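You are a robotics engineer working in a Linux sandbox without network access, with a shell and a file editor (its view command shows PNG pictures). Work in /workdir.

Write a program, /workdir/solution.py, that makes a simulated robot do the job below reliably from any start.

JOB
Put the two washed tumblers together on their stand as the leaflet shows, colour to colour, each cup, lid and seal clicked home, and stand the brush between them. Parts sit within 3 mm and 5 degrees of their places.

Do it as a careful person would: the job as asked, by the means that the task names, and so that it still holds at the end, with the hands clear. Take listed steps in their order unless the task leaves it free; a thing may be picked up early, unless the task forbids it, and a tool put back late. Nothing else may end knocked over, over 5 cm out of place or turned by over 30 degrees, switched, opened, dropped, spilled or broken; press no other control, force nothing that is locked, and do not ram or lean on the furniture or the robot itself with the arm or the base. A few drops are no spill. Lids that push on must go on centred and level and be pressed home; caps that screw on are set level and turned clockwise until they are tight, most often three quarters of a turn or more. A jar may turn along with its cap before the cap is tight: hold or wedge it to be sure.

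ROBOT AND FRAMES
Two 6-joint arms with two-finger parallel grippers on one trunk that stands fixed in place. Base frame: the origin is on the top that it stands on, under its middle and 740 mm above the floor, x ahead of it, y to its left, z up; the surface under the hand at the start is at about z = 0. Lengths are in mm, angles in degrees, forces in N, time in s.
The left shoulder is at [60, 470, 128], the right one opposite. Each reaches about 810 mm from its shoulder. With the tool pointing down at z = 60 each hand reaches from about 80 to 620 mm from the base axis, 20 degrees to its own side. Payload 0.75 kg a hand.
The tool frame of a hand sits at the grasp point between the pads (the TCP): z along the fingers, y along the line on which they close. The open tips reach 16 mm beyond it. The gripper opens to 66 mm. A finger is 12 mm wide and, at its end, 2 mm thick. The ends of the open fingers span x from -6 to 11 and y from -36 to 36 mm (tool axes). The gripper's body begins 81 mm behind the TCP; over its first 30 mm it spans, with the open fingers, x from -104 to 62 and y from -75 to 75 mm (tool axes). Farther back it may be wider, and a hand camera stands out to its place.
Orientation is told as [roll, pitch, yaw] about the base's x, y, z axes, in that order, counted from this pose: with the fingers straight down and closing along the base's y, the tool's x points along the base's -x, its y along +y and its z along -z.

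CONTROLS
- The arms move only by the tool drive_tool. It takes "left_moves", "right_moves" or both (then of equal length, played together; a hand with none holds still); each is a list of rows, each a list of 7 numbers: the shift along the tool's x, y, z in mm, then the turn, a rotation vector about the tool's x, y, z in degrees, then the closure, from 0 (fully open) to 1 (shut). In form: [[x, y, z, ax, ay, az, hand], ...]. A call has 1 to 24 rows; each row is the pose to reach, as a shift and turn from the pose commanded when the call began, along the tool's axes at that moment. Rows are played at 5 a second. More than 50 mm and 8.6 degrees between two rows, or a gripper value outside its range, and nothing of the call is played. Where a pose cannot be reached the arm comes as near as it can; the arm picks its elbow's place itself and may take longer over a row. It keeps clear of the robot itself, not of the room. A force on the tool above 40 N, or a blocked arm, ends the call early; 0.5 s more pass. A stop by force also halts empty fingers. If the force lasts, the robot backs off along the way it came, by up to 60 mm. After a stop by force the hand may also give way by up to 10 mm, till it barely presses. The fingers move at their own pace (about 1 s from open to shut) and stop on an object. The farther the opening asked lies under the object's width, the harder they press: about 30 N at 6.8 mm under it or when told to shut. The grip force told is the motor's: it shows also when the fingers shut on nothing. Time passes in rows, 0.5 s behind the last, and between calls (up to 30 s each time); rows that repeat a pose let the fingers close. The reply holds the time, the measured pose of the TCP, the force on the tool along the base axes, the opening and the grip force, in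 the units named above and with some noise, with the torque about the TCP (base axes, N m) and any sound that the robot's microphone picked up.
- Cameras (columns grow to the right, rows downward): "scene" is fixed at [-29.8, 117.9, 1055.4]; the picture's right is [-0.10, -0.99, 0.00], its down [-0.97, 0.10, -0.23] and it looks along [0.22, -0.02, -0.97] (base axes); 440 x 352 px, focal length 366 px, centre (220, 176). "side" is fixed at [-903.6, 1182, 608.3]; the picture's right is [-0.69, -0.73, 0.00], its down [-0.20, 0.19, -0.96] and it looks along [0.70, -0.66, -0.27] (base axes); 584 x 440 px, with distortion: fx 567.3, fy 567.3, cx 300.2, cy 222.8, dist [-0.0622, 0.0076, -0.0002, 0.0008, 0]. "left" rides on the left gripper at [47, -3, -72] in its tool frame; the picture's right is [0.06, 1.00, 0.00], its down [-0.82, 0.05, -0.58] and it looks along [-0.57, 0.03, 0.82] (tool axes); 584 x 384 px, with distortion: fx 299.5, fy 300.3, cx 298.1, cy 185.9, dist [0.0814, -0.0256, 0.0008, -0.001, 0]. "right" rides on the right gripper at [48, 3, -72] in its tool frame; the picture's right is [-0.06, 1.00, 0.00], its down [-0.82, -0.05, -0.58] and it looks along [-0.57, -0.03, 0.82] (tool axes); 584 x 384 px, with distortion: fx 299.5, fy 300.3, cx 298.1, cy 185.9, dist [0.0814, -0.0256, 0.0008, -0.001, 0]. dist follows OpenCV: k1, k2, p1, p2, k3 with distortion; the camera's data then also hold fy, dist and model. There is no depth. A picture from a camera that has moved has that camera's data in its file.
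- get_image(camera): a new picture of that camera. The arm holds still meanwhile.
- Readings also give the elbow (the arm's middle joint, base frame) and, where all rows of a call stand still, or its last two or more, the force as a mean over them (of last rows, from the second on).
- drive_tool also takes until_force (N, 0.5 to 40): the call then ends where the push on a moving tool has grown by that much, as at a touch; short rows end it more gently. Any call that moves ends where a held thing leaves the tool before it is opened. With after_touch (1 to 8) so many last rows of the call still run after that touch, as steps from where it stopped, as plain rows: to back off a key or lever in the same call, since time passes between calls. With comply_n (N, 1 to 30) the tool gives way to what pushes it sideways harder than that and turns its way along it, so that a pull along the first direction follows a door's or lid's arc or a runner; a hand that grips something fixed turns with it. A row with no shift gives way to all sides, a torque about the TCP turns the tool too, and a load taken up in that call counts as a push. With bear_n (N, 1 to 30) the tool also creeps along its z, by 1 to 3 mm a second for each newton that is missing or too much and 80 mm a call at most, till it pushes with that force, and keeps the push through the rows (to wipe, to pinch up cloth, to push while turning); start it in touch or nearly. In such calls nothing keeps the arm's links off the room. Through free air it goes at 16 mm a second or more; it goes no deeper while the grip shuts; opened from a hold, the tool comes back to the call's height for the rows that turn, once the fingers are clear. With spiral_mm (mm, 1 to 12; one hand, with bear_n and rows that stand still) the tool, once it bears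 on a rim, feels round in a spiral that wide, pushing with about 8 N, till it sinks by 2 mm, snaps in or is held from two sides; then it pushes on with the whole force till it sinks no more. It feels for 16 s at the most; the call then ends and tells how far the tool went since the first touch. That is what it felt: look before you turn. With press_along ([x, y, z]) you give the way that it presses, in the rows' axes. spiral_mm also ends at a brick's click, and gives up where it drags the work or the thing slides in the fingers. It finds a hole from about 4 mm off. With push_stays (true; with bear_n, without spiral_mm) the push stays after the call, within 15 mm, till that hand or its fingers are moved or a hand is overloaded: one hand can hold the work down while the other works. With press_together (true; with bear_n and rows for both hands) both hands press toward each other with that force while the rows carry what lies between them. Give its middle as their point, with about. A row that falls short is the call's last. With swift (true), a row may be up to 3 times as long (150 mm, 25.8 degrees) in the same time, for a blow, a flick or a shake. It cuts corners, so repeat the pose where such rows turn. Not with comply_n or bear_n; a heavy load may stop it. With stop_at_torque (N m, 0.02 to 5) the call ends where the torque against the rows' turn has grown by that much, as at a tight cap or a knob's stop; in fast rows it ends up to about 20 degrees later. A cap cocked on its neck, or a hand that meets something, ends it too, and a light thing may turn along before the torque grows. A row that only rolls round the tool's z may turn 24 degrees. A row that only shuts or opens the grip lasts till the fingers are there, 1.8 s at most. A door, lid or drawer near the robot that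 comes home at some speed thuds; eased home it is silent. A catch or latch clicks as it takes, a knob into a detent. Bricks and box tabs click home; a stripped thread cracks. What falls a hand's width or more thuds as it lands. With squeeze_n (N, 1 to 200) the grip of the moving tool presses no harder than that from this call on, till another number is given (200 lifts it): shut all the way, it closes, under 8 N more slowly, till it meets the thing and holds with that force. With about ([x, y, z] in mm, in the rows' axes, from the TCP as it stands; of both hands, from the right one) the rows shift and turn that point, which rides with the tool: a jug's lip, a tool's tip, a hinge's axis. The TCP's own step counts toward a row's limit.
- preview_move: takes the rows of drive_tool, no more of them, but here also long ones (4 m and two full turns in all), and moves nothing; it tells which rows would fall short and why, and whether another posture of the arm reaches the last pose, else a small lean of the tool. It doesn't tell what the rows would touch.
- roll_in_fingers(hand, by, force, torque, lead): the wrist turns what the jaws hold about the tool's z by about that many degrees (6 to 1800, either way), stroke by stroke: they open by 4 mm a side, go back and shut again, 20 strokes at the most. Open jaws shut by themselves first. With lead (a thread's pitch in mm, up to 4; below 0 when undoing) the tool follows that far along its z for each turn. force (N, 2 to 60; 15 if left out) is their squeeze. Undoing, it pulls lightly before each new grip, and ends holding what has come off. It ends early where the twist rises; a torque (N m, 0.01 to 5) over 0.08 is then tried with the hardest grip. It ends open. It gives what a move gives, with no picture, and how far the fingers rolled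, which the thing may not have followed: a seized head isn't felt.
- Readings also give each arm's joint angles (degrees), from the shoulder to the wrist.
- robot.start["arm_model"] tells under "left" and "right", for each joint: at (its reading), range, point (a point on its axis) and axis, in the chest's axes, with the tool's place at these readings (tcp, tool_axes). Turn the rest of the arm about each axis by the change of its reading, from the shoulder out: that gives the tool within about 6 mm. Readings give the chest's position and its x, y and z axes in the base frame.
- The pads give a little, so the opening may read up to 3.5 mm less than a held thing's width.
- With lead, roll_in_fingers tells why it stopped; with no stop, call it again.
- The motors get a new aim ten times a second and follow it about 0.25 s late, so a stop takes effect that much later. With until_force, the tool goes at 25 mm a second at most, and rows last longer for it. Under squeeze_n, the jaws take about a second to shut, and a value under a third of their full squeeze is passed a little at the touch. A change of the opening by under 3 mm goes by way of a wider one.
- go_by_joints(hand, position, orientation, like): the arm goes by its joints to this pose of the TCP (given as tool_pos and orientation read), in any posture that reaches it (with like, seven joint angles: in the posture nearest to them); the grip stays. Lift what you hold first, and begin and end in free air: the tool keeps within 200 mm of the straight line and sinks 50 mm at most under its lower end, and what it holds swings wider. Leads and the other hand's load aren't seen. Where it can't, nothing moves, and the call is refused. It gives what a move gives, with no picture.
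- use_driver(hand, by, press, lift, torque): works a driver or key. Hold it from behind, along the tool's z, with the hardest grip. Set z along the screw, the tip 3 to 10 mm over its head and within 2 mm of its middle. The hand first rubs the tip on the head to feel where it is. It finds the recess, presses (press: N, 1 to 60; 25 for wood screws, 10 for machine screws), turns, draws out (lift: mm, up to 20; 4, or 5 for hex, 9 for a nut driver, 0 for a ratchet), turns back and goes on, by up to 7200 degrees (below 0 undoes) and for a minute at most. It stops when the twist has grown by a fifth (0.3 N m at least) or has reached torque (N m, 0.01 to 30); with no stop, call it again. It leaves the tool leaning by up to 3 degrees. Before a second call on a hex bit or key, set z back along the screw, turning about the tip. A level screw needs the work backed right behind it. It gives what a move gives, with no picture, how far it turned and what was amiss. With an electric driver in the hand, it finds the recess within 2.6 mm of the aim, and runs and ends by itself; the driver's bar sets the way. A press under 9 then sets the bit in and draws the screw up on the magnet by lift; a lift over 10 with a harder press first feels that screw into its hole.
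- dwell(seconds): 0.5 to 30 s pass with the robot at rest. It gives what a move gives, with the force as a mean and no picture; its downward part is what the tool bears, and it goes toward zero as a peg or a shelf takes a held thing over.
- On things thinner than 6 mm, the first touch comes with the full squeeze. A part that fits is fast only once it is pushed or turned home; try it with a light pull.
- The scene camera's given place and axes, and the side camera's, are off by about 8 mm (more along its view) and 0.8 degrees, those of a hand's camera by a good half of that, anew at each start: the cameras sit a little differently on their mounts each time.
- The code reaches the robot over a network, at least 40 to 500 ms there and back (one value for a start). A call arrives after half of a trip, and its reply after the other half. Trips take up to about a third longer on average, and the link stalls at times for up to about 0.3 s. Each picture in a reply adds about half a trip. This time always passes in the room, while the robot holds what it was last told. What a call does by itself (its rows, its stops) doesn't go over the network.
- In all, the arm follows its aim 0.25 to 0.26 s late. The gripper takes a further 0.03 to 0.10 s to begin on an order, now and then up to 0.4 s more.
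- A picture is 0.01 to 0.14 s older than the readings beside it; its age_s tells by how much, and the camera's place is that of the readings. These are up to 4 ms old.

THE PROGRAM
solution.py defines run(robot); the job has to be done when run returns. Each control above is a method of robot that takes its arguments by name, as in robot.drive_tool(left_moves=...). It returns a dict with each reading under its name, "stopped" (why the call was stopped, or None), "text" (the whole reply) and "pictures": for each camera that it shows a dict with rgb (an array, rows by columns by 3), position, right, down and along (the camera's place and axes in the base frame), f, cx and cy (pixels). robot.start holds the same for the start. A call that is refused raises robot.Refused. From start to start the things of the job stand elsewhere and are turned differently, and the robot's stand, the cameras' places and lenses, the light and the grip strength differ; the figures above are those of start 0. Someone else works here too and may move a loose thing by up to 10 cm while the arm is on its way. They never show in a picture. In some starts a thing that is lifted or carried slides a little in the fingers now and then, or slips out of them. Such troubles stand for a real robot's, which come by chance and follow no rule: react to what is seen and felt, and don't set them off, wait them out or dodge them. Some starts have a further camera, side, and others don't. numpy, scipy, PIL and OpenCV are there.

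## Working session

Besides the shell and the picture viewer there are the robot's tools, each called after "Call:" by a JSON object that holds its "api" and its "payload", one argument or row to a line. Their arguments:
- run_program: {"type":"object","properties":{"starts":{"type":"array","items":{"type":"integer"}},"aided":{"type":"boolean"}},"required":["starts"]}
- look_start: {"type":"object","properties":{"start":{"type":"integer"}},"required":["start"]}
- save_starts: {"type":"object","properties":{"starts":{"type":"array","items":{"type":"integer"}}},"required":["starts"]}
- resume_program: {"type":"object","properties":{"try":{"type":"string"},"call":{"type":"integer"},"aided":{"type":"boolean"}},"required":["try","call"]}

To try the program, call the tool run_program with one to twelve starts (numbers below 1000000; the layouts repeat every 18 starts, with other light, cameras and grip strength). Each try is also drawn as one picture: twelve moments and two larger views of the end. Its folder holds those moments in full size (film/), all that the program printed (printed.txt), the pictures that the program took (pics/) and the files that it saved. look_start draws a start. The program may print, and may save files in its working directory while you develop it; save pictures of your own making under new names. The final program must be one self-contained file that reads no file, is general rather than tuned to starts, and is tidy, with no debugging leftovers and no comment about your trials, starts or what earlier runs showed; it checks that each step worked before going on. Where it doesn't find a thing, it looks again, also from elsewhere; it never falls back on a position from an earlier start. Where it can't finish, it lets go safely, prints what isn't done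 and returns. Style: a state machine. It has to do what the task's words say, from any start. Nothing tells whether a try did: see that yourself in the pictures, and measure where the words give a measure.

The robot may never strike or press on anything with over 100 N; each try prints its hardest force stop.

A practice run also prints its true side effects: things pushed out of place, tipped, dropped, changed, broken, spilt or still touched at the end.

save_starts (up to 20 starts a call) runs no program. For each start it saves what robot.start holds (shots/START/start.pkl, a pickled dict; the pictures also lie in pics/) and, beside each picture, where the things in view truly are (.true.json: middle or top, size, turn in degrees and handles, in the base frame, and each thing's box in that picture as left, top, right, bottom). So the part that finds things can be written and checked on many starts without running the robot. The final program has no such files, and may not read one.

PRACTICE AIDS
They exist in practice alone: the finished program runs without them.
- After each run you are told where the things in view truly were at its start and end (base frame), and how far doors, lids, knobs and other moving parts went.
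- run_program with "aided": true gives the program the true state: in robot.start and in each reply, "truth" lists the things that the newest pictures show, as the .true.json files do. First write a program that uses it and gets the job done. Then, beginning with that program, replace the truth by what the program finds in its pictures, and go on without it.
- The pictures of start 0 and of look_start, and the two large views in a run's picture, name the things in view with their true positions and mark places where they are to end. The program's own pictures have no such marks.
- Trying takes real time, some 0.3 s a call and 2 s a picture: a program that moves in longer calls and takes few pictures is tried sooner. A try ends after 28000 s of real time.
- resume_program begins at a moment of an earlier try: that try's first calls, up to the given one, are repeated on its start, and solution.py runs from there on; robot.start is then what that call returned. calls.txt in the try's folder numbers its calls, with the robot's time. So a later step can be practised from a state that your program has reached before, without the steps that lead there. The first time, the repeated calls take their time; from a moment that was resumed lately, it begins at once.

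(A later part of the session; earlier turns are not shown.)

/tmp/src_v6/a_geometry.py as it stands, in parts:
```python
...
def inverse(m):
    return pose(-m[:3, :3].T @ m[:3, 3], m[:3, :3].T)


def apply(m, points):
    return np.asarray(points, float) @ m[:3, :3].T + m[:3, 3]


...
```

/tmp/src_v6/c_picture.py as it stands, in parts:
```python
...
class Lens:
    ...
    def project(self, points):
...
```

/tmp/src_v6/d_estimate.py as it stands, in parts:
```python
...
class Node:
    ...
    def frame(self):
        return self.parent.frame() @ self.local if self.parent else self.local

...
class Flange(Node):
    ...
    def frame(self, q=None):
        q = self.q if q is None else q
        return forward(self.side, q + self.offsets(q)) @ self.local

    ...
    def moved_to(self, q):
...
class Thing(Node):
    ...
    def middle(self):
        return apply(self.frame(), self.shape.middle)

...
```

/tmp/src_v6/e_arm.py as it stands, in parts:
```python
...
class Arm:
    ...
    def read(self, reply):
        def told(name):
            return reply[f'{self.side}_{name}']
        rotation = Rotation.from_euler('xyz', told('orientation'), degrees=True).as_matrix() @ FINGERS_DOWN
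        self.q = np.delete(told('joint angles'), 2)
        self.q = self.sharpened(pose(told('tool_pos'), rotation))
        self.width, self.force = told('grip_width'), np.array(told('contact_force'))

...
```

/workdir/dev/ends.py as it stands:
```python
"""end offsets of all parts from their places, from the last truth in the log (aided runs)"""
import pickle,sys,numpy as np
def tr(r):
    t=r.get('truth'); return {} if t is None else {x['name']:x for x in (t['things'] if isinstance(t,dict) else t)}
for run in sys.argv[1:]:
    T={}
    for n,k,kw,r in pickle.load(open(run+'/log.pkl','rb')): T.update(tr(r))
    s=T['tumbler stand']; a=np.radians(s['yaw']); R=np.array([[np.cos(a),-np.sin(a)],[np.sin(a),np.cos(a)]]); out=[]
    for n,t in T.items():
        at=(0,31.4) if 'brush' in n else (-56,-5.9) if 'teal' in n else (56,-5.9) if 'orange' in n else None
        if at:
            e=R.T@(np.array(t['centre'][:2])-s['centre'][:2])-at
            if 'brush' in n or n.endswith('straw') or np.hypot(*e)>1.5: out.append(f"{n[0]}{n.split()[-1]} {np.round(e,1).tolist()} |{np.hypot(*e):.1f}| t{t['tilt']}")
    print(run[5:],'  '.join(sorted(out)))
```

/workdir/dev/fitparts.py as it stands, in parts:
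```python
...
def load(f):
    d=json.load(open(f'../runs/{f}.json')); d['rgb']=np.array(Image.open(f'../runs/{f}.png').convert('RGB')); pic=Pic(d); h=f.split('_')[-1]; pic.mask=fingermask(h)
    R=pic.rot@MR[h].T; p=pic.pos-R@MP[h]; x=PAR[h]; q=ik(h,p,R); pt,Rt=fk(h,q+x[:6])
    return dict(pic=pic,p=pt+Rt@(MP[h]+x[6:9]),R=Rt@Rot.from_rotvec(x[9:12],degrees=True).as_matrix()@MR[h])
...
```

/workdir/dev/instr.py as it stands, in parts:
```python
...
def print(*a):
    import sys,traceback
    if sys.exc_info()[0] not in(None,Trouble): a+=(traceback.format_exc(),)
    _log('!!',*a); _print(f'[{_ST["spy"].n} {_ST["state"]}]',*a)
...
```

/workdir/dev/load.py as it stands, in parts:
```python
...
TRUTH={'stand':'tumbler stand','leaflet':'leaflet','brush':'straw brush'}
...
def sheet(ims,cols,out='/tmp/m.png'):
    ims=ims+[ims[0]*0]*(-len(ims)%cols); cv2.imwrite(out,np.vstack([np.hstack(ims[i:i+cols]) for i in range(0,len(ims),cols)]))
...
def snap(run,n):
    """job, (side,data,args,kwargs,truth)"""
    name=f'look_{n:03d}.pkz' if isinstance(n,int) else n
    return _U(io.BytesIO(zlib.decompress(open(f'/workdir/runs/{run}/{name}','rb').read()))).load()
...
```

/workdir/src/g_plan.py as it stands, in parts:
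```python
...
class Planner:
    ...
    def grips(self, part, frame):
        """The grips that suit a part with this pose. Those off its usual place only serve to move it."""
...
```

```bash
cd /workdir && python dev/ends.py runs/025_* ; grep -v '^#' runs/025_start51/log.txt | head -70
```

```text
025_start48 oseal [103.2, -126.5] |163.2| t138  ostraw [-97.0, -379.2] |391.4| t90  sbrush [-0.8, -0.3] |0.9| t0  tstraw [1.5, 0.7] |1.7| t1
025_start49 olid [90.3, 86.3] |124.9| t0  oseal [114.2, -76.0] |137.2| t0  ostraw [204.4, -6.5] |204.5| t90  otumbler [-208.3, 48.7] |214.0| t87  sbrush [0.1, 0.8] |0.9| t0  tlid [-167.8, -75.0] |183.8| t180  tseal [-368.0, 86.8] |378.1| t0  tstraw [405.2, -23.8] |405.9| t90
025_start50 oboot [51.0, 7.2] |51.5| t41  olid [-171.2, 128.1] |213.8| t0  oseal [-150.9, 195.7] |247.1| t0  ostraw [-300.9, 310.8] |432.6| t90  otumbler [173.4, -188.7] |256.3| t0  sbrush [-1.0, -2.3] |2.5| t0  tstraw [0.2, -2.0] |2.0| t0
025_start51 oseal [-284.1, -176.5] |334.4| t139  ostraw [-288.6, -191.4] |346.3| t90  sbrush [-1.2, -1.5] |1.9| t0  tlid [282.2, 228.1] |362.8| t0  tseal [500.4, 88.2] |508.1| t0  tstraw [-220.3, -266.8] |346.0| t90  ttumbler [297.1, 61.6] |303.4| t0
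025_start52 ostraw [-0.7, -2.0] |2.2| t1  sbrush [1.1, -0.9] |1.4| t0  tstraw [-0.0, 0.4] |0.4| t0
025_start53 oboot [-1.8, -0.2] |1.8| t0  olid [-1.8, -0.2] |1.8| t0  oseal [-1.8, -0.2] |1.8| t0  ostraw [-1.8, 0.8] |2.0| t1  otumbler [-1.8, -0.2] |1.8| t0  sbrush [-1.1, -0.4] |1.2| t0  tstraw [-1.9, 0.9] |2.1| t180
025_start54 ostraw [-0.8, 0.1] |0.8| t2  sbrush [0.7, 0.6] |1.0| t0  tstraw [0.4, 0.3] |0.5| t0
025_start55 ostraw [-0.4, -0.2] |0.5| t0  sbrush [-0.1, -1.3] |1.3| t0  tstraw [1.3, -0.9] |1.6| t1
025_start56 ostraw [-0.1, 2.1] |2.1| t179  sbrush [0.8, -0.3] |0.8| t0  tlid [55.5, -63.6] |84.4| t165  tseal [-269.1, 188.9] |328.8| t0  tstraw [430.3, -31.0] |431.4| t90
025_start57 ostraw [-2.0, 0.9] |2.2| t1  sbrush [1.0, -1.4] |1.7| t0  tstraw [1.0, -1.1] |1.5| t2
025_start58 ostraw [-1.3, -1.5] |1.9| t1  sbrush [-0.8, -0.0] |0.8| t0  tstraw [0.7, -0.1] |0.7| t0
025_start59 olid [49.0, -103.1] |114.2| t180  oseal [-138.0, -147.1] |201.7| t0  ostraw [-65.0, -268.1] |275.9| t94  sbrush [0.0, 0.6] |0.6| t0  tstraw [1.0, -0.1] |1.0| t1
  [0 t0] survey teal boot 
    look 2 right 0.8s sta:80[0,-7,6]
    look 3 left 0.2s sta:89[-4,-4,6]
    look 4 left 0.2s sta:91[-3,-6,6]
    look 7 right 0.2s sta:91[3,-5,6]
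    look 8 right 0.2s sta:91[4,-5,6]
    look 9 right 0.2s sta:97[4,-5,6]
    look 1 left 1.5s sta:96[3,-5,6] tcup:93[6,-4,0] ocup:94[7,-4,0]
    look 3 left 1.3s oboo:93[5,-4,0]
    look 4 left 1.0s oboo:91[5,-3,0] tcup:96[5,-3,0] ocup:98[6,-4,0] tlid:97[6,-2,0]
    look 5 left 0.9s tcup:95[4,-4,0] ocup:99[6,-4,0] tsea:93[7,-4,-1]
    look 7 right 0.7s tboo:90[-1,-3,0] oboo:93[4,-3,0] tcup:100[4,-4,0] tlid:81[5,-2,0]
    look 8 right 0.8s tboo:95[-1,-3,0] oboo:97[4,-3,0] tcup:100[4,-4,0] tlid:92[5,-2,0] olid:84[1,-6,0] ostr:93[2,-8,-3]
    look 9 right 0.4s tboo:91[-1,-3,0] olid:84[0,-6,0] ostr:88[-1,-6,0]
    look 10 right 0.7s olid:80[0,-6,0] osea:84[0,-3,-1] tstr:83[-2,-7,-2] ostr:89[-1,-6,0] bru:92[0,-6,-4]
    look 2 right 0.2s olid:90[0,-6,0] ostr:100[-1,-6,0]
    look 3 left 0.2s tlid:91[5,-1,0]
    look 4 left 0.2s olid:93[0,-6,0]
    look 6 left 0.2s tlid:69[5,-2,0]
    look 7 right 0.2s olid:64[0,-6,0] osea:87[0,-4,-1]
    look 8 right 0.2s osea:85[0,-4,-1]
    look 9 right 0.3s osea:74[0,-3,-1] tstr:96[-2,-7,-1]
  [18 t24] choose teal boot 
  [18 t24] prepare teal boot 
  [18 t24] approach teal boot right lean 0 tips 17.0 cost 3 spot None
    look 11 right 0.2s sta:82[2,-5,5] tboo:96[-1,-3,0] osea:97[-1,-4,0]
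  [20 t50] grasp teal boot 
      #21 t52 r z52.1 F[0.1, 0.3, 0.9] w65.9 true [169, -291, 15] t0  
      #22 t54 r z33.2 F[-0.7, 1.0, 0.7] w65.9 true [169, -291, 15] t0  
      #23 t55 r z33.1 F[-0.8, 0.4, 3.1] w57.6 true [169, -292, 15] t0  
  [23 t55] lift teal boot pad off [ 1.02 -0.2  -0.04]
      #24 t57 r z66.3 F[-0.5, 0.1, -2.2] w57.6 true [169, -291, 49] t0  
  [24 t57] carry teal boot 
  [26 t64] aim teal boot 
    look 12 left 0.5s sta:87[2,-3,5] tboo:MISS[-14,10,21] olid:98[0,-6,0] osea:95[-1,-4,-1] ostr:100[-1,-6,0] bru:100[-1,-6,-1]
    look 13 right 0.8s tboo:MISS[-14,10,21] oboo:MISS[4,-3,0] tlid:MISS[5,-2,0]
!! aim (teal boot): it does not show in the fingers
  [28 t64] recover teal boot 
  [28 t64] withdraw teal boot 
  [29 t68] choose teal boot 
  [29 t68] search teal boot 
    look 14 left 0.7s sta:90[1,-3,5] tboo:MISS[1,-2,-6] oboo:MISS[4,-3,0] tlid:MISS[5,-2,0] olid:95[0,-6,0] osea:89[-1,-4,-1]
    look 15 right 0.9s sta:82[2,-4,5] tboo:MISS[1,-3,-7] oboo:MISS[4,-3,0] tcup:91[4,-4,-1] ocup:64[5,-4,0] tlid:MISS[5,-2,0] olid:84[0,-6,0]
    look 16 right 0.4s sta:83[1,-4,5] tboo:53[5,3,-18] oboo:96[4,-3,0] tlid:MISS[5,-2,0] olid:93[0,-6,0] ostr:97[-1,-6,0] bru:94[-1,-6,-1]
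  [34 t75] choose teal boot 
  [34 t75] prepare teal boot 
!! prepare (teal boot): no hand can take it to its place
  [34 t75] recover teal boot 
  [34 t75] withdraw teal boot 
  [34 t75] choose teal boot 
  [34 t75] search teal boot 
    look 17 left 0.6s sta:89[1,-4,5] tboo:MISS[1,-3,-7] tlid:MISS[5,-2,0] olid:92[0,-6,0] ostr:88[-1,-6,0] bru:89[-1,-6,0]
    look 18 right 0.2s sta:89[1,-4,5] tboo:MISS[1,-3,-7] tlid:MISS[5,-2,0] olid:92[0,-6,0] ostr:90[-1,-6,0] bru:94[-1,-6,0]
    look 19 right 0.3s sta:83[1,-4,5] tboo:59[4,3,-18] tlid:MISS[5,-2,0] olid:92[0,-6,0] ostr:97[-1,-6,0] bru:94[-1,-6,0]
  [39 t81] choose teal boot 
  [39 t81] prepare teal boot 
!! prepare (teal boot): no hand can take it to its place
  [39 t81] recover teal boot 
  [39 t81] withdraw teal boot 
  [39 t81] choose teal boot 
  [39 t81] search teal boot 
    look 20 left 0.6s sta:87[1,-4,5] tboo:MISS[1,-3,-7] tlid:MISS[5,-2,0] olid:92[0,-6,0] ostr:85[-1,-6,0] bru:81[-1,-6,0]
    look 21 right 0.2s sta:89[1,-4,5] tboo:MISS[1,-3,-7] tlid:MISS[5,-2,0] olid:90[0,-6,0] ostr:94[-1,-6,0] bru:94[-1,-6,0]
    look 22 right 0.3s sta:82[1,-4,5] tboo:61[4,3,-18] oboo:100[4,-3,0] tcup:91[4,-4,0] tlid:MISS[5,-2,0] olid:92[0,-6,0] ostr:93[-1,-7,0] bru:100[-1,-6,0]
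  [43 t85] choose teal boot 
  [43 t85] prepare teal boot 
!! prepare (teal boot): no hand can take it to its place
  [43 t85] recover teal boot 
  [43 t85] withdraw teal boot 
  [43 t85] choose teal boot 
```

```bash
cd /workdir && cat runs/025_start51/log.txt | sed -n 26,48p; cat dev/ovs.py; python dev/ovs.py 025_start51 12 13 14 15 16 22; cat runs/025_start51/calls.txt | sed -n 20,32p; python - <<'E'
import pickle
L=pickle.load(open('runs/025_start51/log.pkl','rb'))
for n,k,kw,r in L[21:30]:
    t=r.get('truth'); t=t['things'] if isinstance(t,dict) else t
    b=[x for x in (t or []) if x['name']=='teal silicone boot']
    print(n,k,r.get('clock'),r.get('right_grip_width'),r.get('right_tool_pos'),r.get('heard'),b and (b[0]['centre'],b[0]['tilt']))
E
```

```text
    look 11 right 0.2s sta:82[2,-5,5] tboo:96[-1,-3,0] osea:97[-1,-4,0]
  [20 t50] grasp teal boot 
      #21 t52 r z52.1 F[0.1, 0.3, 0.9] w65.9 true [169, -291, 15] t0  
      #22 t54 r z33.2 F[-0.7, 1.0, 0.7] w65.9 true [169, -291, 15] t0  
      #23 t55 r z33.1 F[-0.8, 0.4, 3.1] w57.6 true [169, -292, 15] t0  
  [23 t55] lift teal boot pad off [ 1.02 -0.2  -0.04]
      #24 t57 r z66.3 F[-0.5, 0.1, -2.2] w57.6 true [169, -291, 49] t0  
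  [24 t57] carry teal boot 
  [26 t64] aim teal boot 
    look 12 left 0.5s sta:87[2,-3,5] tboo:MISS[-14,10,21] olid:98[0,-6,0] osea:95[-1,-4,-1] ostr:100[-1,-6,0] bru:100[-1,-6,-1]
    look 13 right 0.8s tboo:MISS[-14,10,21] oboo:MISS[4,-3,0] tlid:MISS[5,-2,0]
!! aim (teal boot): it does not show in the fingers
  [28 t64] recover teal boot 
  [28 t64] withdraw teal boot 
  [29 t68] choose teal boot 
  [29 t68] search teal boot 
    look 14 left 0.7s sta:90[1,-3,5] tboo:MISS[1,-2,-6] oboo:MISS[4,-3,0] tlid:MISS[5,-2,0] olid:95[0,-6,0] osea:89[-1,-4,-1]
    look 15 right 0.9s sta:82[2,-4,5] tboo:MISS[1,-3,-7] oboo:MISS[4,-3,0] tcup:91[4,-4,-1] ocup:64[5,-4,0] tlid:MISS[5,-2,0] olid:84[0,-6,0]
    look 16 right 0.4s sta:83[1,-4,5] tboo:53[5,3,-18] oboo:96[4,-3,0] tlid:MISS[5,-2,0] olid:93[0,-6,0] ostr:97[-1,-6,0] bru:94[-1,-6,-1]
  [34 t75] choose teal boot 
  [34 t75] prepare teal boot 
!! prepare (teal boot): no hand can take it to its place
  [34 t75] recover teal boot 
exec(open('dev/load.py').read())
import sys
run=sys.argv[1]; ns=list(map(int,sys.argv[2:]))
sheet([cv2.imread(f'runs/{run}/ov_{n:03d}.jpg') for n in ns],2 if len(ns)<=4 else 3)
20 50.5 s get_image
21 52.2 s drive_tool
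22 53.6 s drive_tool
23 55.4 s drive_tool
24 57.0 s drive_tool
25 59.9 s drive_tool
26 64.2 s drive_tool
27 64.4 s get_image
28 65.2 s get_image
29 68.1 s drive_tool
30 68.4 s get_image
31 71.7 s drive_tool
32 71.9 s get_image
22 drive_tool 53.6 65.9 [168.0, -286.0, 33.2] None ([169.0, -291.0, 15.0], 0)
23 drive_tool 55.4 57.6 [167.6, -285.8, 33.1] None ([169.0, -292.0, 15.0], 0)
24 drive_tool 57.0 57.6 [167.1, -284.7, 66.3] None ([169.0, -291.0, 49.0], 0)
25 drive_tool 59.9 15.4 [313.6, -176.4, 76.8] None ([323.0, -194.0, 37.0], 24)
26 drive_tool 64.2 1.6 [311.7, -175.4, 77.0] None ([327.0, -195.0, 37.0], 25)
27 get_image None None None None ([327.0, -195.0, 37.0], 25)
28 get_image None None None None ([327.0, -195.0, 37.0], 25)
29 drive_tool 68.1 65.9 [319.2, -181.6, 75.5] None ([323.0, -194.0, 33.0], 12)
30 get_image None None None None ([323.0, -194.0, 33.0], 12)
```

View /tmp/m.png

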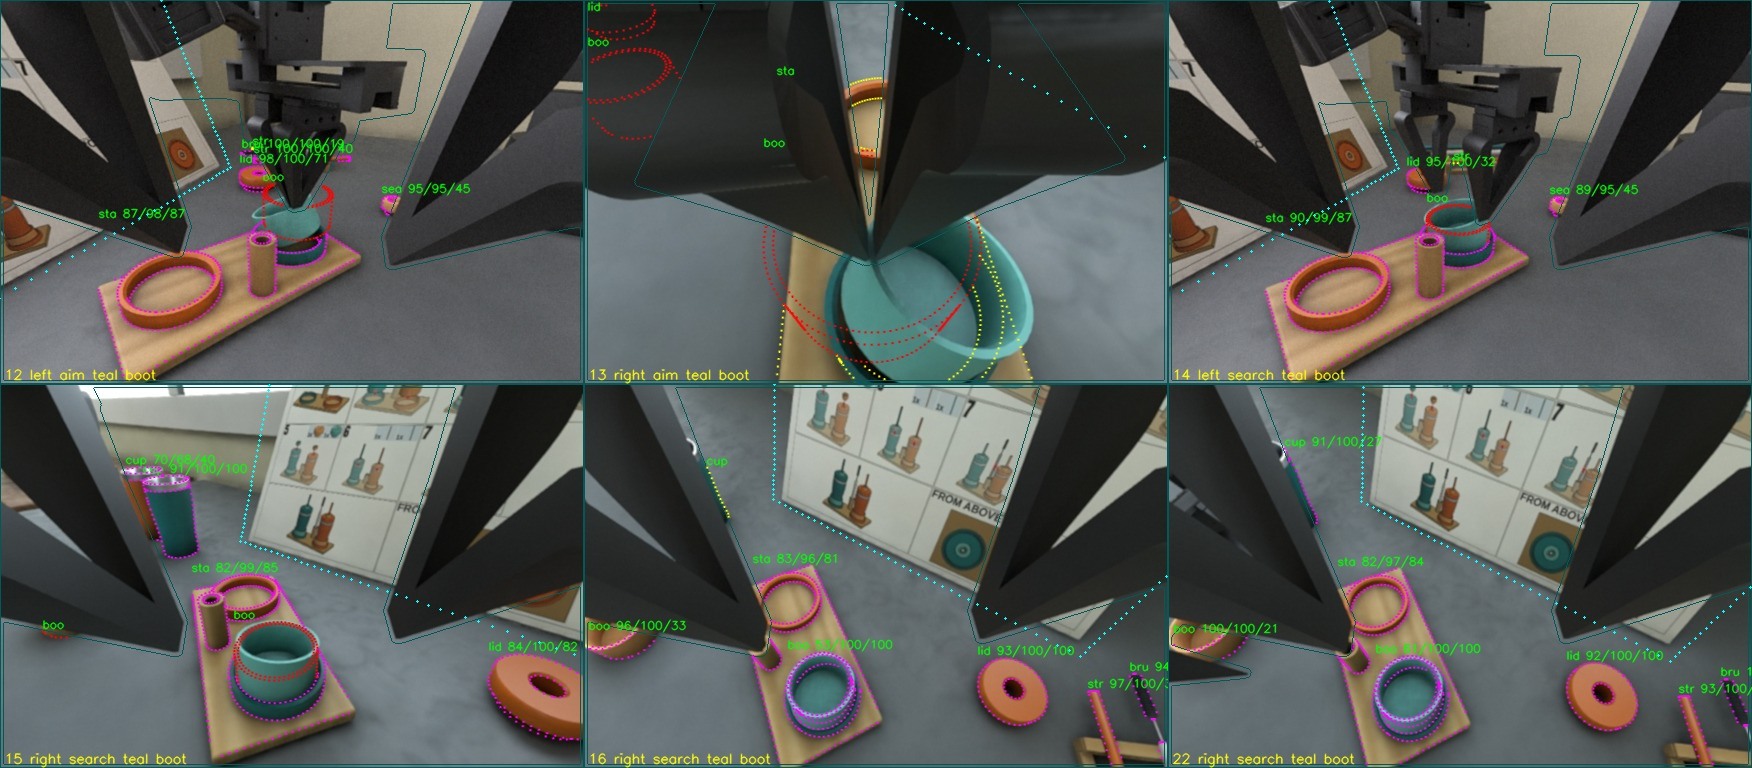

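```bash
cd /workdir && for s in 48 49 50 56 59; do echo "=== $s"; grep -n -A14 'DEVDROP' runs/025_start$s/log.txt | grep -v '      #' | cut -c1-190 | head -64; done
```

```text
=== 48
110:  DEVDROP teal cup [321. -18. 180.] lean 20 tilt 10
111-!! carry (teal cup): dev drop
112-  [93 t151] recover teal cup 
113-  [93 t151] withdraw teal cup 
114-  [93 t151] choose teal cup 
115-  [93 t151] search teal cup 
116-    look 26 left 1.8s sta:85[3,-3,5] tboo:96[3,-3,0] oboo:96[3,-3,0] tcup:92[3,-3,0] tlid:97[3,-3,0] olid:97[3,-4,0] tsea:87[3,-2,-1] osea:71[3,-3,0]
117-  [95 t154] choose teal cup 
118-  [95 t154] prepare teal cup 
119-  [96 t162] approach teal cup left lean 100 tips 84.0 cost 24 spot None
120-    look 27 left 0.2s tcup:97[3,-3,0] ocup:98[3,-3,0] tsea:95[3,-2,0]
121-  [98 t167] grasp teal cup 
--
243:  DEVDROP orange lid [ 408. -136.  193.] lean 45 tilt 35
245-!! carry (orange lid): dev drop
246-  [198 t319] recover orange lid 
247-  [198 t319] withdraw orange lid 
248-  [198 t319] choose orange lid 
249-  [198 t319] search orange lid 
250-    look 50 right 0.5s sta:96[3,-3,5] tboo:91[2,-3,0] oboo:90[2,-3,0] tcup:88[2,-3,-1] ocup:89[2,-3,-1] tlid:95[2,-3,0] olid:84[3,-4,0]
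251-  [200 t322] choose orange lid 
252-  [200 t322] prepare orange lid 
253-  [200 t322] approach orange lid right lean -130 tips 12.0 cost 27 spot [ 351.83 -240.8 ]
254-    look 51 right 0.2s olid:91[3,-4,0]
255-  [202 t328] grasp orange lid 
--
327:  DEVDROP teal seal [254.  11. 177.] lean 0 tilt 130
329-!! carry (teal seal): dev drop
330-  [265 t434] recover teal seal 
331-  [265 t434] withdraw teal seal 
332-  [265 t434] choose teal seal 
333-  [265 t434] search teal seal 
334-    look 66 left 0.5s tsea:81[2,-3,-1]
335-  [267 t436] choose teal seal 
336-  [267 t436] prepare teal seal 
337-  [268 t442] approach teal seal left lean -130 tips 11.5 cost 25 spot [142.01  90.71]
338-    look 67 left 0.2s sta:87[3,-3,5] tboo:83[3,-3,0] tsea:97[2,-3,-1]
339-  [271 t448] grasp teal seal 
--
407:  DEVDROP orange seal [ 340. -141.  183.] lean 20 tilt 20
409-!! carry (orange seal): dev drop
410-  [326 t529] recover orange seal 
411-  [326 t529] withdraw orange seal 
412-  [326 t529] choose orange seal 
413-  [326 t529] search orange seal 
414-    look 82 right 1.4s osea:MISS[-137,-144,-6] tstr:91[3,-3,0] ostr:94[2,-3,0] bru:100[2,-3,0]
415-    look 83 right 1.4s sta:86[3,-3,5] tboo:100[3,-3,0] oboo:76[3,-3,0] osea:MISS[-137,-144,-6] tstr:98[3,-3,0] ostr:93[2,-3,0] bru:96[2,-3,0]
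416-    look 84 right 1.4s osea:MISS[-137,-144,-6] tstr:98[3,-3,0] ostr:95[2,-3,0] bru:100[2,-3,0]
417-    look 85 right 0.2s oboo:100[3,-3,0] osea:MISS[-137,-144,-6]
418-    look 86 right 0.2s sta:92[3,-3,5] tboo:94[3,-3,0] oboo:87[3,-3,0] tcup:86[3,-3,0] ocup:83[3,-3,0] tlid:100[3,-3,0] olid:97[3,-3,0] osea:MISS[-137,-144,-6]
419-    look 87 right 1.3s sta:84[3,-3,5] tboo:77[3,-3,0] oboo:73[3,-3,0] tcup:88[3,-3,0] tlid:100[3,-3,0] osea:MISS[-137,-144,-6] ostr:98[2,-3,0] bru:96[3,-3,0]
420-    look 88 right 0.2s osea:MISS[-137,-144,-6] tstr:100[3,-3,0]
421-    look 89 right 0.2s sta:80[3,-2,5] tboo:76[3,-2,0] tcup:85[3,-3,0] tlid:100[3,-3,0] osea:MISS[-137,-144,-6]
--
477:  DEVDROP teal straw [ 311. -485.  205.] lean 54 tilt 16
478-!! carry (teal straw): dev drop
479-  [373 t613] recover teal straw 
480-  [373 t613] withdraw teal straw 
481-  [373 t613] choose teal straw 
482-  [373 t613] search teal straw 
483-    look 100 right 0.6s osea:73[-187,-351,-2] tstr:84[-4,-1,-5] ostr:94[3,-3,0] bru:88[4,-3,0]
484-  [375 t616] choose teal straw 
485-  [375 t616] prepare teal straw 
486-  [375 t616] approach teal straw right lean 100 tips 150.0 cost 12 spot None
=== 49
30:  DEVDROP teal boot [ 197. -162.  134.] lean 0 tilt 0
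32-!! carry (teal boot): dev drop
33-  [26 t64] recover teal boot 
34-  [26 t64] withdraw teal boot 
35-  [26 t64] choose teal boot 
36-  [26 t64] search teal boot 
37-    look 12 right 0.3s sta:79[3,1,5] tboo:95[2,1,0] oboo:89[1,1,0] tcup:96[2,2,0] ocup:95[1,2,0] tlid:84[2,2,0] tsea:84[1,4,-1]
38-  [28 t66] choose teal boot 
39-  [28 t66] prepare teal boot 
40-  [28 t66] approach teal boot right lean 0 tips 17.0 cost 3 spot None
41-    look 13 right 0.2s sta:87[3,1,5] tboo:97[2,1,0]
42-  [30 t70] grasp teal boot 
--
184:  DEVDROP orange cup [307. 147. 170.] lean 45 tilt 10
185-!! carry (orange cup): dev drop
186-  [147 t254] recover orange cup 
187-  [147 t254] withdraw orange cup 
188-  [147 t254] choose orange cup 
189-  [147 t254] search orange cup 
190-    look 36 left 0.5s ocup:MISS[-31,175,24] tlid:100[1,1,0] tsea:88[0,3,0]
191-    look 37 left 0.7s tboo:59[2,2,0] ocup:MISS[-31,175,24] tlid:100[1,1,0] tsea:95[0,4,0]
192-    look 38 left 0.8s sta:89[3,2,5] tboo:83[2,2,0] oboo:78[3,1,0] tcup:85[2,2,0] ocup:93[1,2,0] tlid:90[1,1,0] olid:85[4,1,0] tsea:96[0,4,0] ostr:89[3,1,1] bru:88[4,0,0]
193-  [153 t264] choose orange cup 
194-  [153 t264] prepare orange cup 
195-!! prepare (orange cup): no hand can take it to its place
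196-  [153 t264] recover orange cup 
197-  [153 t264] withdraw orange cup 
198-  [153 t264] choose orange cup 
--
244:  DEVDROP teal lid [266. 135. 147.] lean 0 tilt 10
246-!! carry (teal lid): dev drop
247-  [171 t289] recover teal lid 
248-  [171 t289] withdraw teal lid 
249-  [171 t289] choose teal lid 
250-  [171 t289] search teal lid 
251-    look 45 left 0.3s sta:86[3,1,5] tboo:84[2,1,0] oboo:71[3,1,0] tcup:91[2,1,0] ocup:91[1,3,0] tlid:70[1,1,0] olid:85[4,1,0] tsea:95[1,4,0] ostr:91[3,0,1] bru:93[4,0,0]
252-  [173 t291] choose teal lid 
253-  [173 t291] prepare teal lid 
254-  [173 t291] approach teal lid left lean 10 tips 12.0 cost 3 spot None
255-    look 46 left 0.4s sta:91[3,1,5] tboo:75[2,1,0] oboo:81[3,1,0] ocup:88[1,3,0]
256-!! approach (teal lid): it is not where it was
257-  [175 t294] recover teal lid 
258-  [175 t294] withdraw teal lid 
--
315:  DEVDROP brush [ 297. -306.  222.] lean 16 tilt 39
316-!! carry (brush): dev drop
317-  [205 t352] recover brush 
318-  [205 t352] withdraw brush 
319-  [205 t352] choose brush 
320-  [205 t352] search brush 
321-    look 57 right 0.4s olid:82[4,2,0] osea:82[3,0,-1] tstr:91[5,0,1] ostr:73[3,-2,1] bru:89[3,0,2]
322-  [207 t355] choose brush 
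323-  [207 t355] prepare brush 
324-  [207 t355] approach brush right lean 55 tips 152.0 cost 6 spot None
325-    look 58 right 0.2s osea:97[3,0,-1] tstr:88[5,0,1] ostr:90[3,-1,1] bru:58[3,-1,3]
326-  [210 t360] grasp brush 
=== 50
67:  DEVDROP orange boot [354.  67. 138.] lean 45 tilt 44
68-!! carry (orange boot): dev drop
69-  [50 t98] recover orange boot 
70-  [50 t98] withdraw orange boot 
71-  [50 t98] choose orange boot 
72-  [50 t98] search orange boot 
73-    look 19 left 0.5s oboo:MISS[-143,130,-15] tcup:100[3,3,-1] tlid:89[3,3,0] tsea:88[2,3,-1]
74-    look 20 left 0.2s oboo:MISS[-143,130,-15]
75-    look 21 left 0.6s sta:75[5,3,5] tboo:87[5,4,0] oboo:MISS[-143,130,-15] ocup:100[2,5,0] tlid:84[2,3,0] olid:88[5,2,0] tsea:94[2,3,-1] osea:88[4,2,0] ostr:97[5,1,1] bru:93[6,2,0]
76-    look 22 left 0.6s sta:51[5,3,5] oboo:MISS[-143,130,-15] tcup:100[2,3,-1] ocup:96[2,5,0] tlid:96[2,3,0] tsea:88[2,3,-1]
77-    look 23 left 0.7s oboo:82[3,5,0] tlid:85[2,3,0] olid:86[5,2,0] osea:86[4,1,0] bru:95[6,2,1]
78-  [60 t115] choose orange boot 
79-  [60 t115] prepare orange boot 
80-!! prepare (orange boot): no hand can take it to its place
81-  [60 t115] recover orange boot 
--
312:  DEVDROP brush [390. -64. 255.] lean 46 tilt 10
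314-!! carry (brush): dev drop
315-  [243 t396] recover brush 
316-  [243 t396] withdraw brush 
317-  [243 t396] choose brush 
318-  [243 t396] search brush 
319-    look 69 right 0.4s ostr:94[5,-1,1] bru:MISS[-93,-365,-2]
320-    look 70 right 0.4s olid:84[5,2,0] ostr:93[5,0,1] bru:MISS[-93,-365,-2]
321-    look 71 right 0.4s sta:93[4,3,6] olid:82[5,2,0] osea:91[4,1,0] ostr:91[5,0,1] bru:MISS[-93,-365,-2]
322-    look 72 right 0.4s sta:89[4,3,5] olid:84[4,2,0] osea:91[3,1,0] ostr:96[5,0,1] bru:MISS[-93,-365,-2]
323-    look 73 right 0.2s bru:MISS[-93,-365,-2]
324-    look 74 right 0.3s olid:93[4,2,0] bru:MISS[-93,-365,-2]
325-    look 75 right 0.3s ostr:98[5,0,1] bru:MISS[-93,-365,-2]
326-    look 76 right 0.6s sta:80[4,3,6] tboo:56[3,2,0] tcup:80[3,2,0] tlid:100[3,2,1] olid:92[4,2,0] tsea:85[3,2,0] osea:57[3,1,0] tstr:90[4,4,1] bru:MISS[-93,-365,-2]
=== 56
174:  DEVDROP teal lid [212.  38. 148.] lean 45 tilt 35
176-!! carry (teal lid): dev drop
177-  [143 t238] recover teal lid 
178-  [143 t238] withdraw teal lid 
179-  [143 t238] choose teal lid 
180-  [143 t238] search teal lid 
181-    look 40 left 0.7s sta:71[-6,-2,5] tboo:75[-6,-2,0] oboo:71[-6,-1,0] tcup:79[-6,-2,0] ocup:89[-6,-1,0] tlid:MISS[-116,243,-7] osea:71[-6,-2,-1] bru:93[-5,-3,-1]
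182-    look 41 left 0.3s tlid:MISS[-116,243,-7]
183-    look 42 left 0.6s sta:85[-6,-2,5] tboo:80[-6,-2,0] oboo:90[-6,-1,0] tcup:88[-6,-2,0] ocup:83[-6,-1,0] tlid:MISS[-116,243,-7] tsea:91[-6,0,0] osea:79[-6,-2,-1] bru:79[-5,-3,-1]
184-    look 43 left 0.2s tlid:MISS[-116,243,-7]
185-    look 44 left 0.2s tlid:MISS[-116,243,-7]
186-    look 45 right 0.6s sta:78[-5,-1,5] oboo:81[-6,-1,0] ocup:96[-6,-1,0] tlid:70[-4,-1,-7]
187-  [155 t257] choose teal lid 
188-  [155 t257] prepare teal lid 
--
323:  DEVDROP orange straw [ 329. -237.  234.] lean 23 tilt 48
325-!! carry (orange straw): dev drop
326-  [243 t411] recover orange straw 
327-  [243 t411] withdraw orange straw 
328-  [243 t411] choose orange straw 
329-  [243 t411] search orange straw 
330-    look 72 right 0.4s tstr:95[-6,-2,0] ostr:95[-7,-3,3] bru:100[-5,-3,-1]
331-  [245 t414] choose orange straw 
332-  [245 t414] prepare orange straw 
333-  [245 t414] approach orange straw right lean -80 tips 150.0 cost 20 spot None
334-    look 73 right 0.2s ostr:99[-6,-2,1]
335-  [248 t419] grasp orange straw 
=== 59
272:  DEVDROP orange lid [ 400. -186.  142.] lean 20 tilt 9
274-!! carry (orange lid): dev drop
275-  [232 t323] recover orange lid 
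276-  [232 t323] withdraw orange lid 
277-  [232 t323] choose orange lid 
278-  [232 t323] search orange lid 
279-    look 52 right 0.6s sta:86[-1,4,5] oboo:81[0,5,0] olid:MISS[-43,-41,0] ostr:100[2,3,0]
280-    look 53 right 0.4s sta:82[-1,4,5] tboo:86[-1,3,0] oboo:75[0,5,0] tcup:92[-1,3,-1] ocup:94[0,5,0] tlid:100[-1,3,0] olid:67[-2,3,0]
281-  [236 t328] choose orange lid 
282-  [236 t328] prepare orange lid 
283-  [236 t328] approach orange lid right lean 28 tips 12.0 cost 8 spot None
284-    look 54 right 0.7s olid:MISS[-2,3,0]
285-!! approach (orange lid): it is not where it was
286-  [238 t331] recover orange lid 
--
459:  DEVDROP teal straw [ 299. -259.  209.] lean 1 tilt 70
461-!! carry (teal straw): dev drop
462-  [363 t493] recover teal straw 
463-  [363 t493] withdraw teal straw 
464-  [363 t493] choose teal straw 
465-  [363 t493] search teal straw 
466-    look 76 right 0.3s osea:90[1,3,0] tstr:87[3,0,11] ostr:100[3,2,2] bru:100[2,2,1]
467-  [365 t495] choose teal straw 
468-  [365 t495] prepare teal straw 
469-  [365 t495] approach teal straw right lean 70 tips 150.0 cost 8 spot None
470-    look 77 right 0.2s tstr:96[2,3,4] ostr:100[2,3,0]
471-  [368 t500] grasp teal straw 
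```

```bash
cd /workdir && cat > /tmp/o.py <<'E'
import cv2,numpy as np,sys
ims=[]
for a in sys.argv[1:]:
    r,n=a.split(':'); ims.append(cv2.imread(f'/workdir/runs/{r}/ov_{int(n):03d}.jpg'))
c=3 if len(ims)>4 else 2
ims+= [ims[0]*0]*(-len(ims)%c)
cv2.imwrite('/tmp/m.png',np.vstack([np.hstack(ims[i:i+c]) for i in range(0,len(ims),c)]))
E
cp /tmp/o.py dev/ov.py; python dev/ov.py 025_start48:100 025_start49:38 025_start49:46 025_start50:23 025_start56:45 025_start59:54; sed -n 187,215p runs/025_start56/log.txt | cut -c1-170; grep -n 'osea' runs/025_start48/log.txt | sed -n '45,62p' | cut -c1-200
```

```text
  [155 t257] choose teal lid 
  [155 t257] prepare teal lid 
  [155 t257] approach teal lid right lean 20 tips 12.0 cost 8 spot None
    look 46 right 0.3s sta:84[-6,-1,5] tboo:83[-6,-2,0] oboo:95[-6,-1,0]
!! approach (teal lid): it is not where it was
  [157 t262] recover teal lid 
  [157 t262] withdraw teal lid 
  [157 t262] choose teal lid 
  [157 t262] search teal lid 
    look 47 right 0.4s sta:69[-6,-1,5] tboo:79[-6,-2,0] oboo:77[-6,-1,0] tcup:86[-6,-2,0] ocup:90[-6,-1,0] tlid:65[-4,-1,-7] olid:93[-5,-3,0] tsea:98[-6,0,0]
  [159 t267] choose teal lid 
  [159 t267] prepare teal lid 
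  [159 t267] approach teal lid right lean 20 tips 12.0 cost 8 spot None
    look 48 right 0.3s sta:77[-6,-1,5] tboo:86[-6,-2,0] oboo:93[-6,-1,0]
!! approach (teal lid): it is not where it was
  [161 t271] recover teal lid 
  [161 t271] withdraw teal lid 
  [161 t271] choose teal lid 
  [161 t271] search teal lid 
    look 49 right 0.4s sta:71[-6,-1,5] tboo:79[-6,-2,0] oboo:77[-6,-1,0] tcup:89[-6,-2,0] ocup:88[-6,-1,0] tlid:63[-5,0,-7] olid:89[-5,-2,0] tsea:98[-6,0,0]
  [163 t275] choose teal lid 
  [163 t275] prepare teal lid 
  [163 t275] approach teal lid right lean 20 tips 12.0 cost 8 spot None
    look 50 right 0.3s sta:85[-6,-1,5] tboo:79[-6,-2,0] oboo:95[-6,-1,0]
!! approach (teal lid): it is not where it was
  [165 t280] recover teal lid 
  [165 t280] withdraw teal lid 
  [165 t280] choose teal lid 
  [165 t280] search teal lid 
```

View /tmp/m.png

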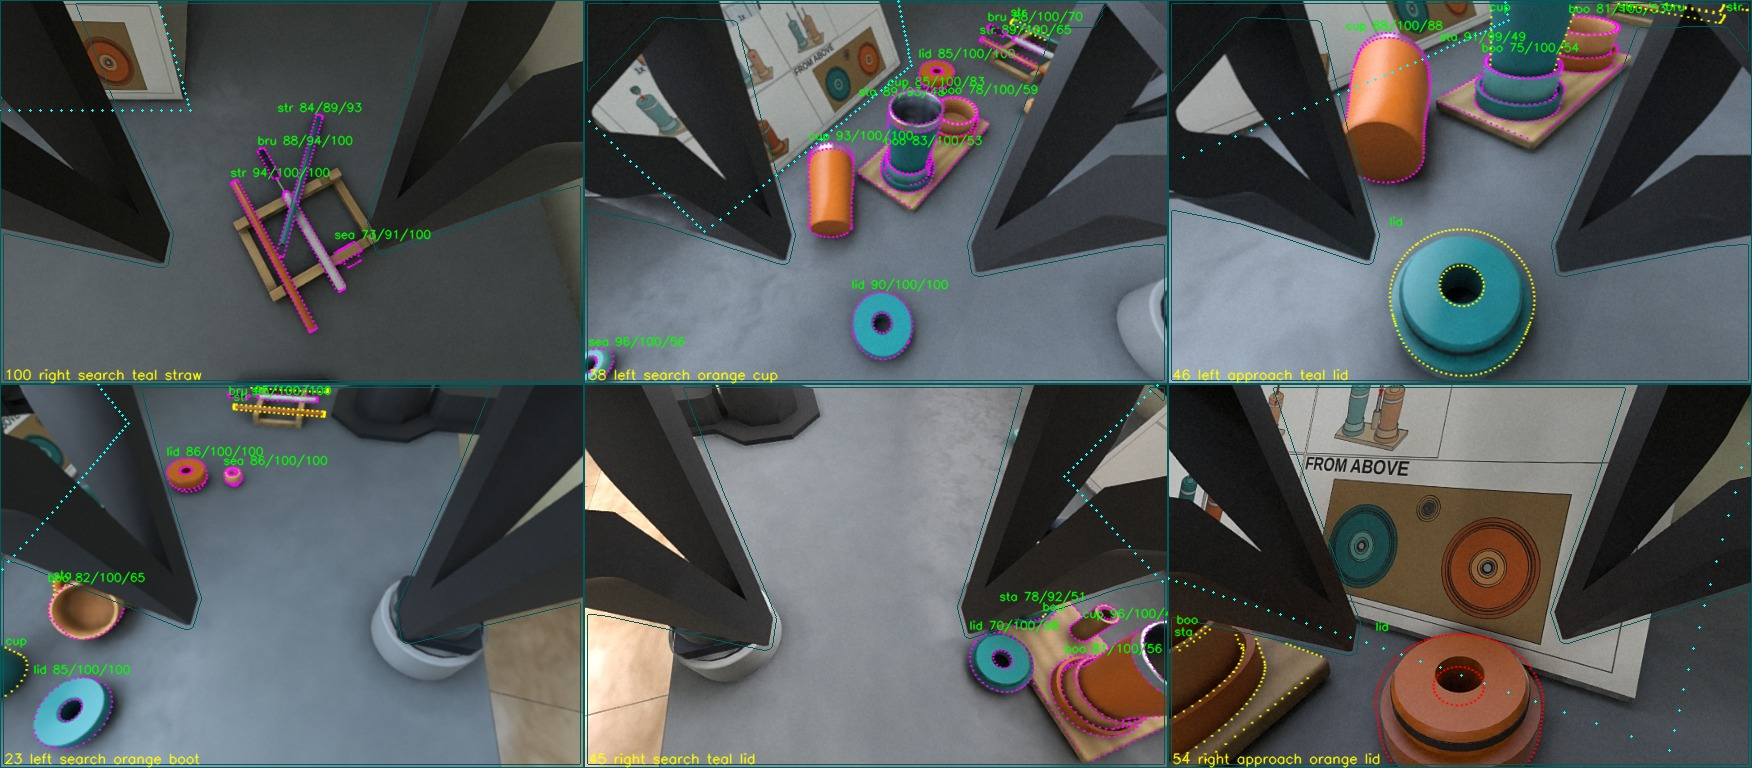

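```bash
cd /workdir
cat dev/drops.py | head -40; python dev/drops.py runs/02[1-5]_* 2>&1 | cut -c1-170 | tail -70; python - <<'E'
exec(open('dev/load.py').read())
ims=[]
for r,n,name in (('025_start49',46,'teal lid'),('025_start59',54,'orange lid'),('025_start48',51,'orange lid'),('025_start48',67,'teal seal')):
    job,(side,data,_,_,truth)=snap(r,n); sc=job.scene; arm=sc.arms[side]; t=[x for x in sc.things if x.name==name][0]
    arm.flange.moved_to(arm.q)
    c=arm.lens.project(apply(inverse(arm.camera.frame()),t.middle()[None]))[0]; z=2.8 if 'lid' in name else 6
    M=np.array([[-z,0,250+z*c[0]],[0,-z,250+z*c[1]]]); ims.append(cv2.warpAffine(data['rgb'][...,::-1].copy(),M,(500,500),flags=cv2.INTER_CUBIC)); print(truth[TRUTH[name]])
sheet(ims,4)
E
```

```text
"""drops and outside moves seen in aided runs"""
import pickle,sys,re,numpy as np
for run in sys.argv[1:]:
    try: L=pickle.load(open(run+'/log.pkl','rb'))
    except Exception as e: continue
    txt=open(run+'/log.txt').read()
    st=[(int(m[1]),m[2],m[3].strip()) for m in re.finditer(r'\[(\d+) t\d+\] (\w+) ((?:teal |orange )?\w+)',txt)]
    def state(n): return [s for s in st if s[0]<n][-1][1:]
    N={'boot':'silicone boot','cup':'tumbler','lid':'tumbler lid','seal':'straw seal','straw':'straw'}
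    def name(p): return 'straw brush' if p=='brush' else p.split()[0]+' '+N[p.split()[1]]
    def tr(r):
        t=r.get('truth'); 
        return {} if t is None else {x['name']:x for x in (t['things'] if isinstance(t,dict) else t)}
    for i,(n,k,kw,r) in enumerate(L):
        if r.get('stopped') and 'left the tool' in r['stopped']:
            s,p=state(n); side='left' if 'left_moves' in kw else 'right'
            after=[tr(x[3])[name(p)] for x in L[i+1:i+30] if name(p) in tr(x[3])]
            print(run,'DROP',n,s,p,'hand',np.round(r[side+'_tool_pos']),'then',after and (after[0]['centre'],after[0]['tilt']))
    for m in re.finditer(r'!! (\w+) \((.*?)\): (it is not where it was)',txt): print(run,'MOVED',m[2])
runs/021_start6 DROP 94 carry teal cup hand [ 274. -224.  181.] then ([287.0, 183.0, 53.0], 0)
runs/021_start6 DROP 119 carry teal cup hand [313.  66. 161.] then ([230.0, 127.0, 28.0], 87)
runs/021_start8 DROP 82 carry teal cup hand [ 431. -150.  188.] then ([473.0, -2.0, 28.0], 87)
runs/022_start16 DROP 87 carry teal cup hand [310.   8. 170.] then ([207.0, 115.0, 28.0], 87)
runs/022_start16 MOVED teal cup
runs/023_start22 DROP 227 carry orange lid hand [ 360. -212.  198.] then ([388.0, -313.0, 11.0], 0)
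runs/023_start22 MOVED brush
runs/023_start33 DROP 350 carry orange lid hand [377. -80. 161.] then ([450.0, -331.0, 11.0], 0)
runs/023_start33 MOVED teal cup
runs/023_start33 MOVED teal cup
runs/023_start33 MOVED teal cup
runs/023_start33 MOVED teal cup
runs/023_start33 MOVED teal cup
runs/023_start33 MOVED teal cup
runs/023_start33 MOVED orange seal
runs/023_start33 MOVED orange seal
runs/023_start33 MOVED orange seal
runs/023_start35 DROP 56 carry orange boot hand [89. 60. 57.] then ([86.0, 52.0, 15.0], 0)
runs/023_start37 DROP 112 carry orange cup hand [330.  15. 219.] then ([425.0, 140.0, 53.0], 0)
runs/023_start37 DROP 153 carry teal lid hand [213. 172. 177.] then ([171.0, 204.0, 11.0], 0)
runs/023_start37 DROP 269 carry orange seal hand [352. -70. 200.] then ([351.0, -98.0, 10.0], 0)
runs/024_start39 DROP 326 carry orange straw hand [ 371. -182.  330.] then ([423.0, -280.0, 4.0], 90)
runs/024_start40 DROP 51 carry orange boot hand [ 119. -183.   68.] then ([121.0, -192.0, 15.0], 0)
runs/024_start42 DROP 150 carry teal lid hand [276.  21. 188.] then ([243.0, 181.0, 11.0], 0)
runs/024_start42 MOVED orange boot
runs/025_start49 MOVED teal lid
runs/025_start49 MOVED teal lid
runs/025_start49 MOVED teal lid
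runs/025_start49 MOVED teal lid
runs/025_start49 MOVED teal lid
runs/025_start53 DROP 79 lift teal cup hand [368. 111. 136.] then ([371.0, 117.0, 53.0], 0)
runs/025_start56 MOVED teal lid
runs/025_start56 MOVED teal lid
runs/025_start56 MOVED teal lid
runs/025_start56 MOVED teal lid
runs/025_start56 MOVED teal lid
runs/025_start57 MOVED orange seal
runs/025_start57 MOVED orange seal
runs/025_start58 MOVED brush
runs/025_start58 MOVED brush
runs/025_start58 MOVED brush
runs/025_start59 MOVED orange lid
runs/025_start59 MOVED orange lid
runs/025_start59 MOVED orange lid
runs/025_start59 MOVED orange lid
runs/025_start59 MOVED orange lid
{'name': 'teal tumbler lid', 'centre': [261.0, 139.0, 11.0], 'size': [59.0, 59.0, 22.0], 'yaw': -166.0, 'tilt': 180, 'foot_top_z': [0.0, 22.0]}
{'name': 'orange tumbler lid', 'centre': [457.0, -225.0, 11.0], 'size': [59.0, 59.0, 22.0], 'yaw': -160.0, 'tilt': 180, 'foot_top_z': [0.0, 22.0]}
{'name': 'orange tumbler lid', 'centre': [440.0, -163.0, 11.0], 'size': [59.0, 59.0, 22.0], 'yaw': -19.0, 'tilt': 180, 'foot_top_z': [0.0, 22.0]}
{'name': 'teal straw seal', 'centre': [202.0, -5.0, 10.0], 'size': [27.0, 27.0, 19.0], 'yaw': -173.0, 'tilt': 180, 'foot_top_z': [0.0, 19.0]}
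```

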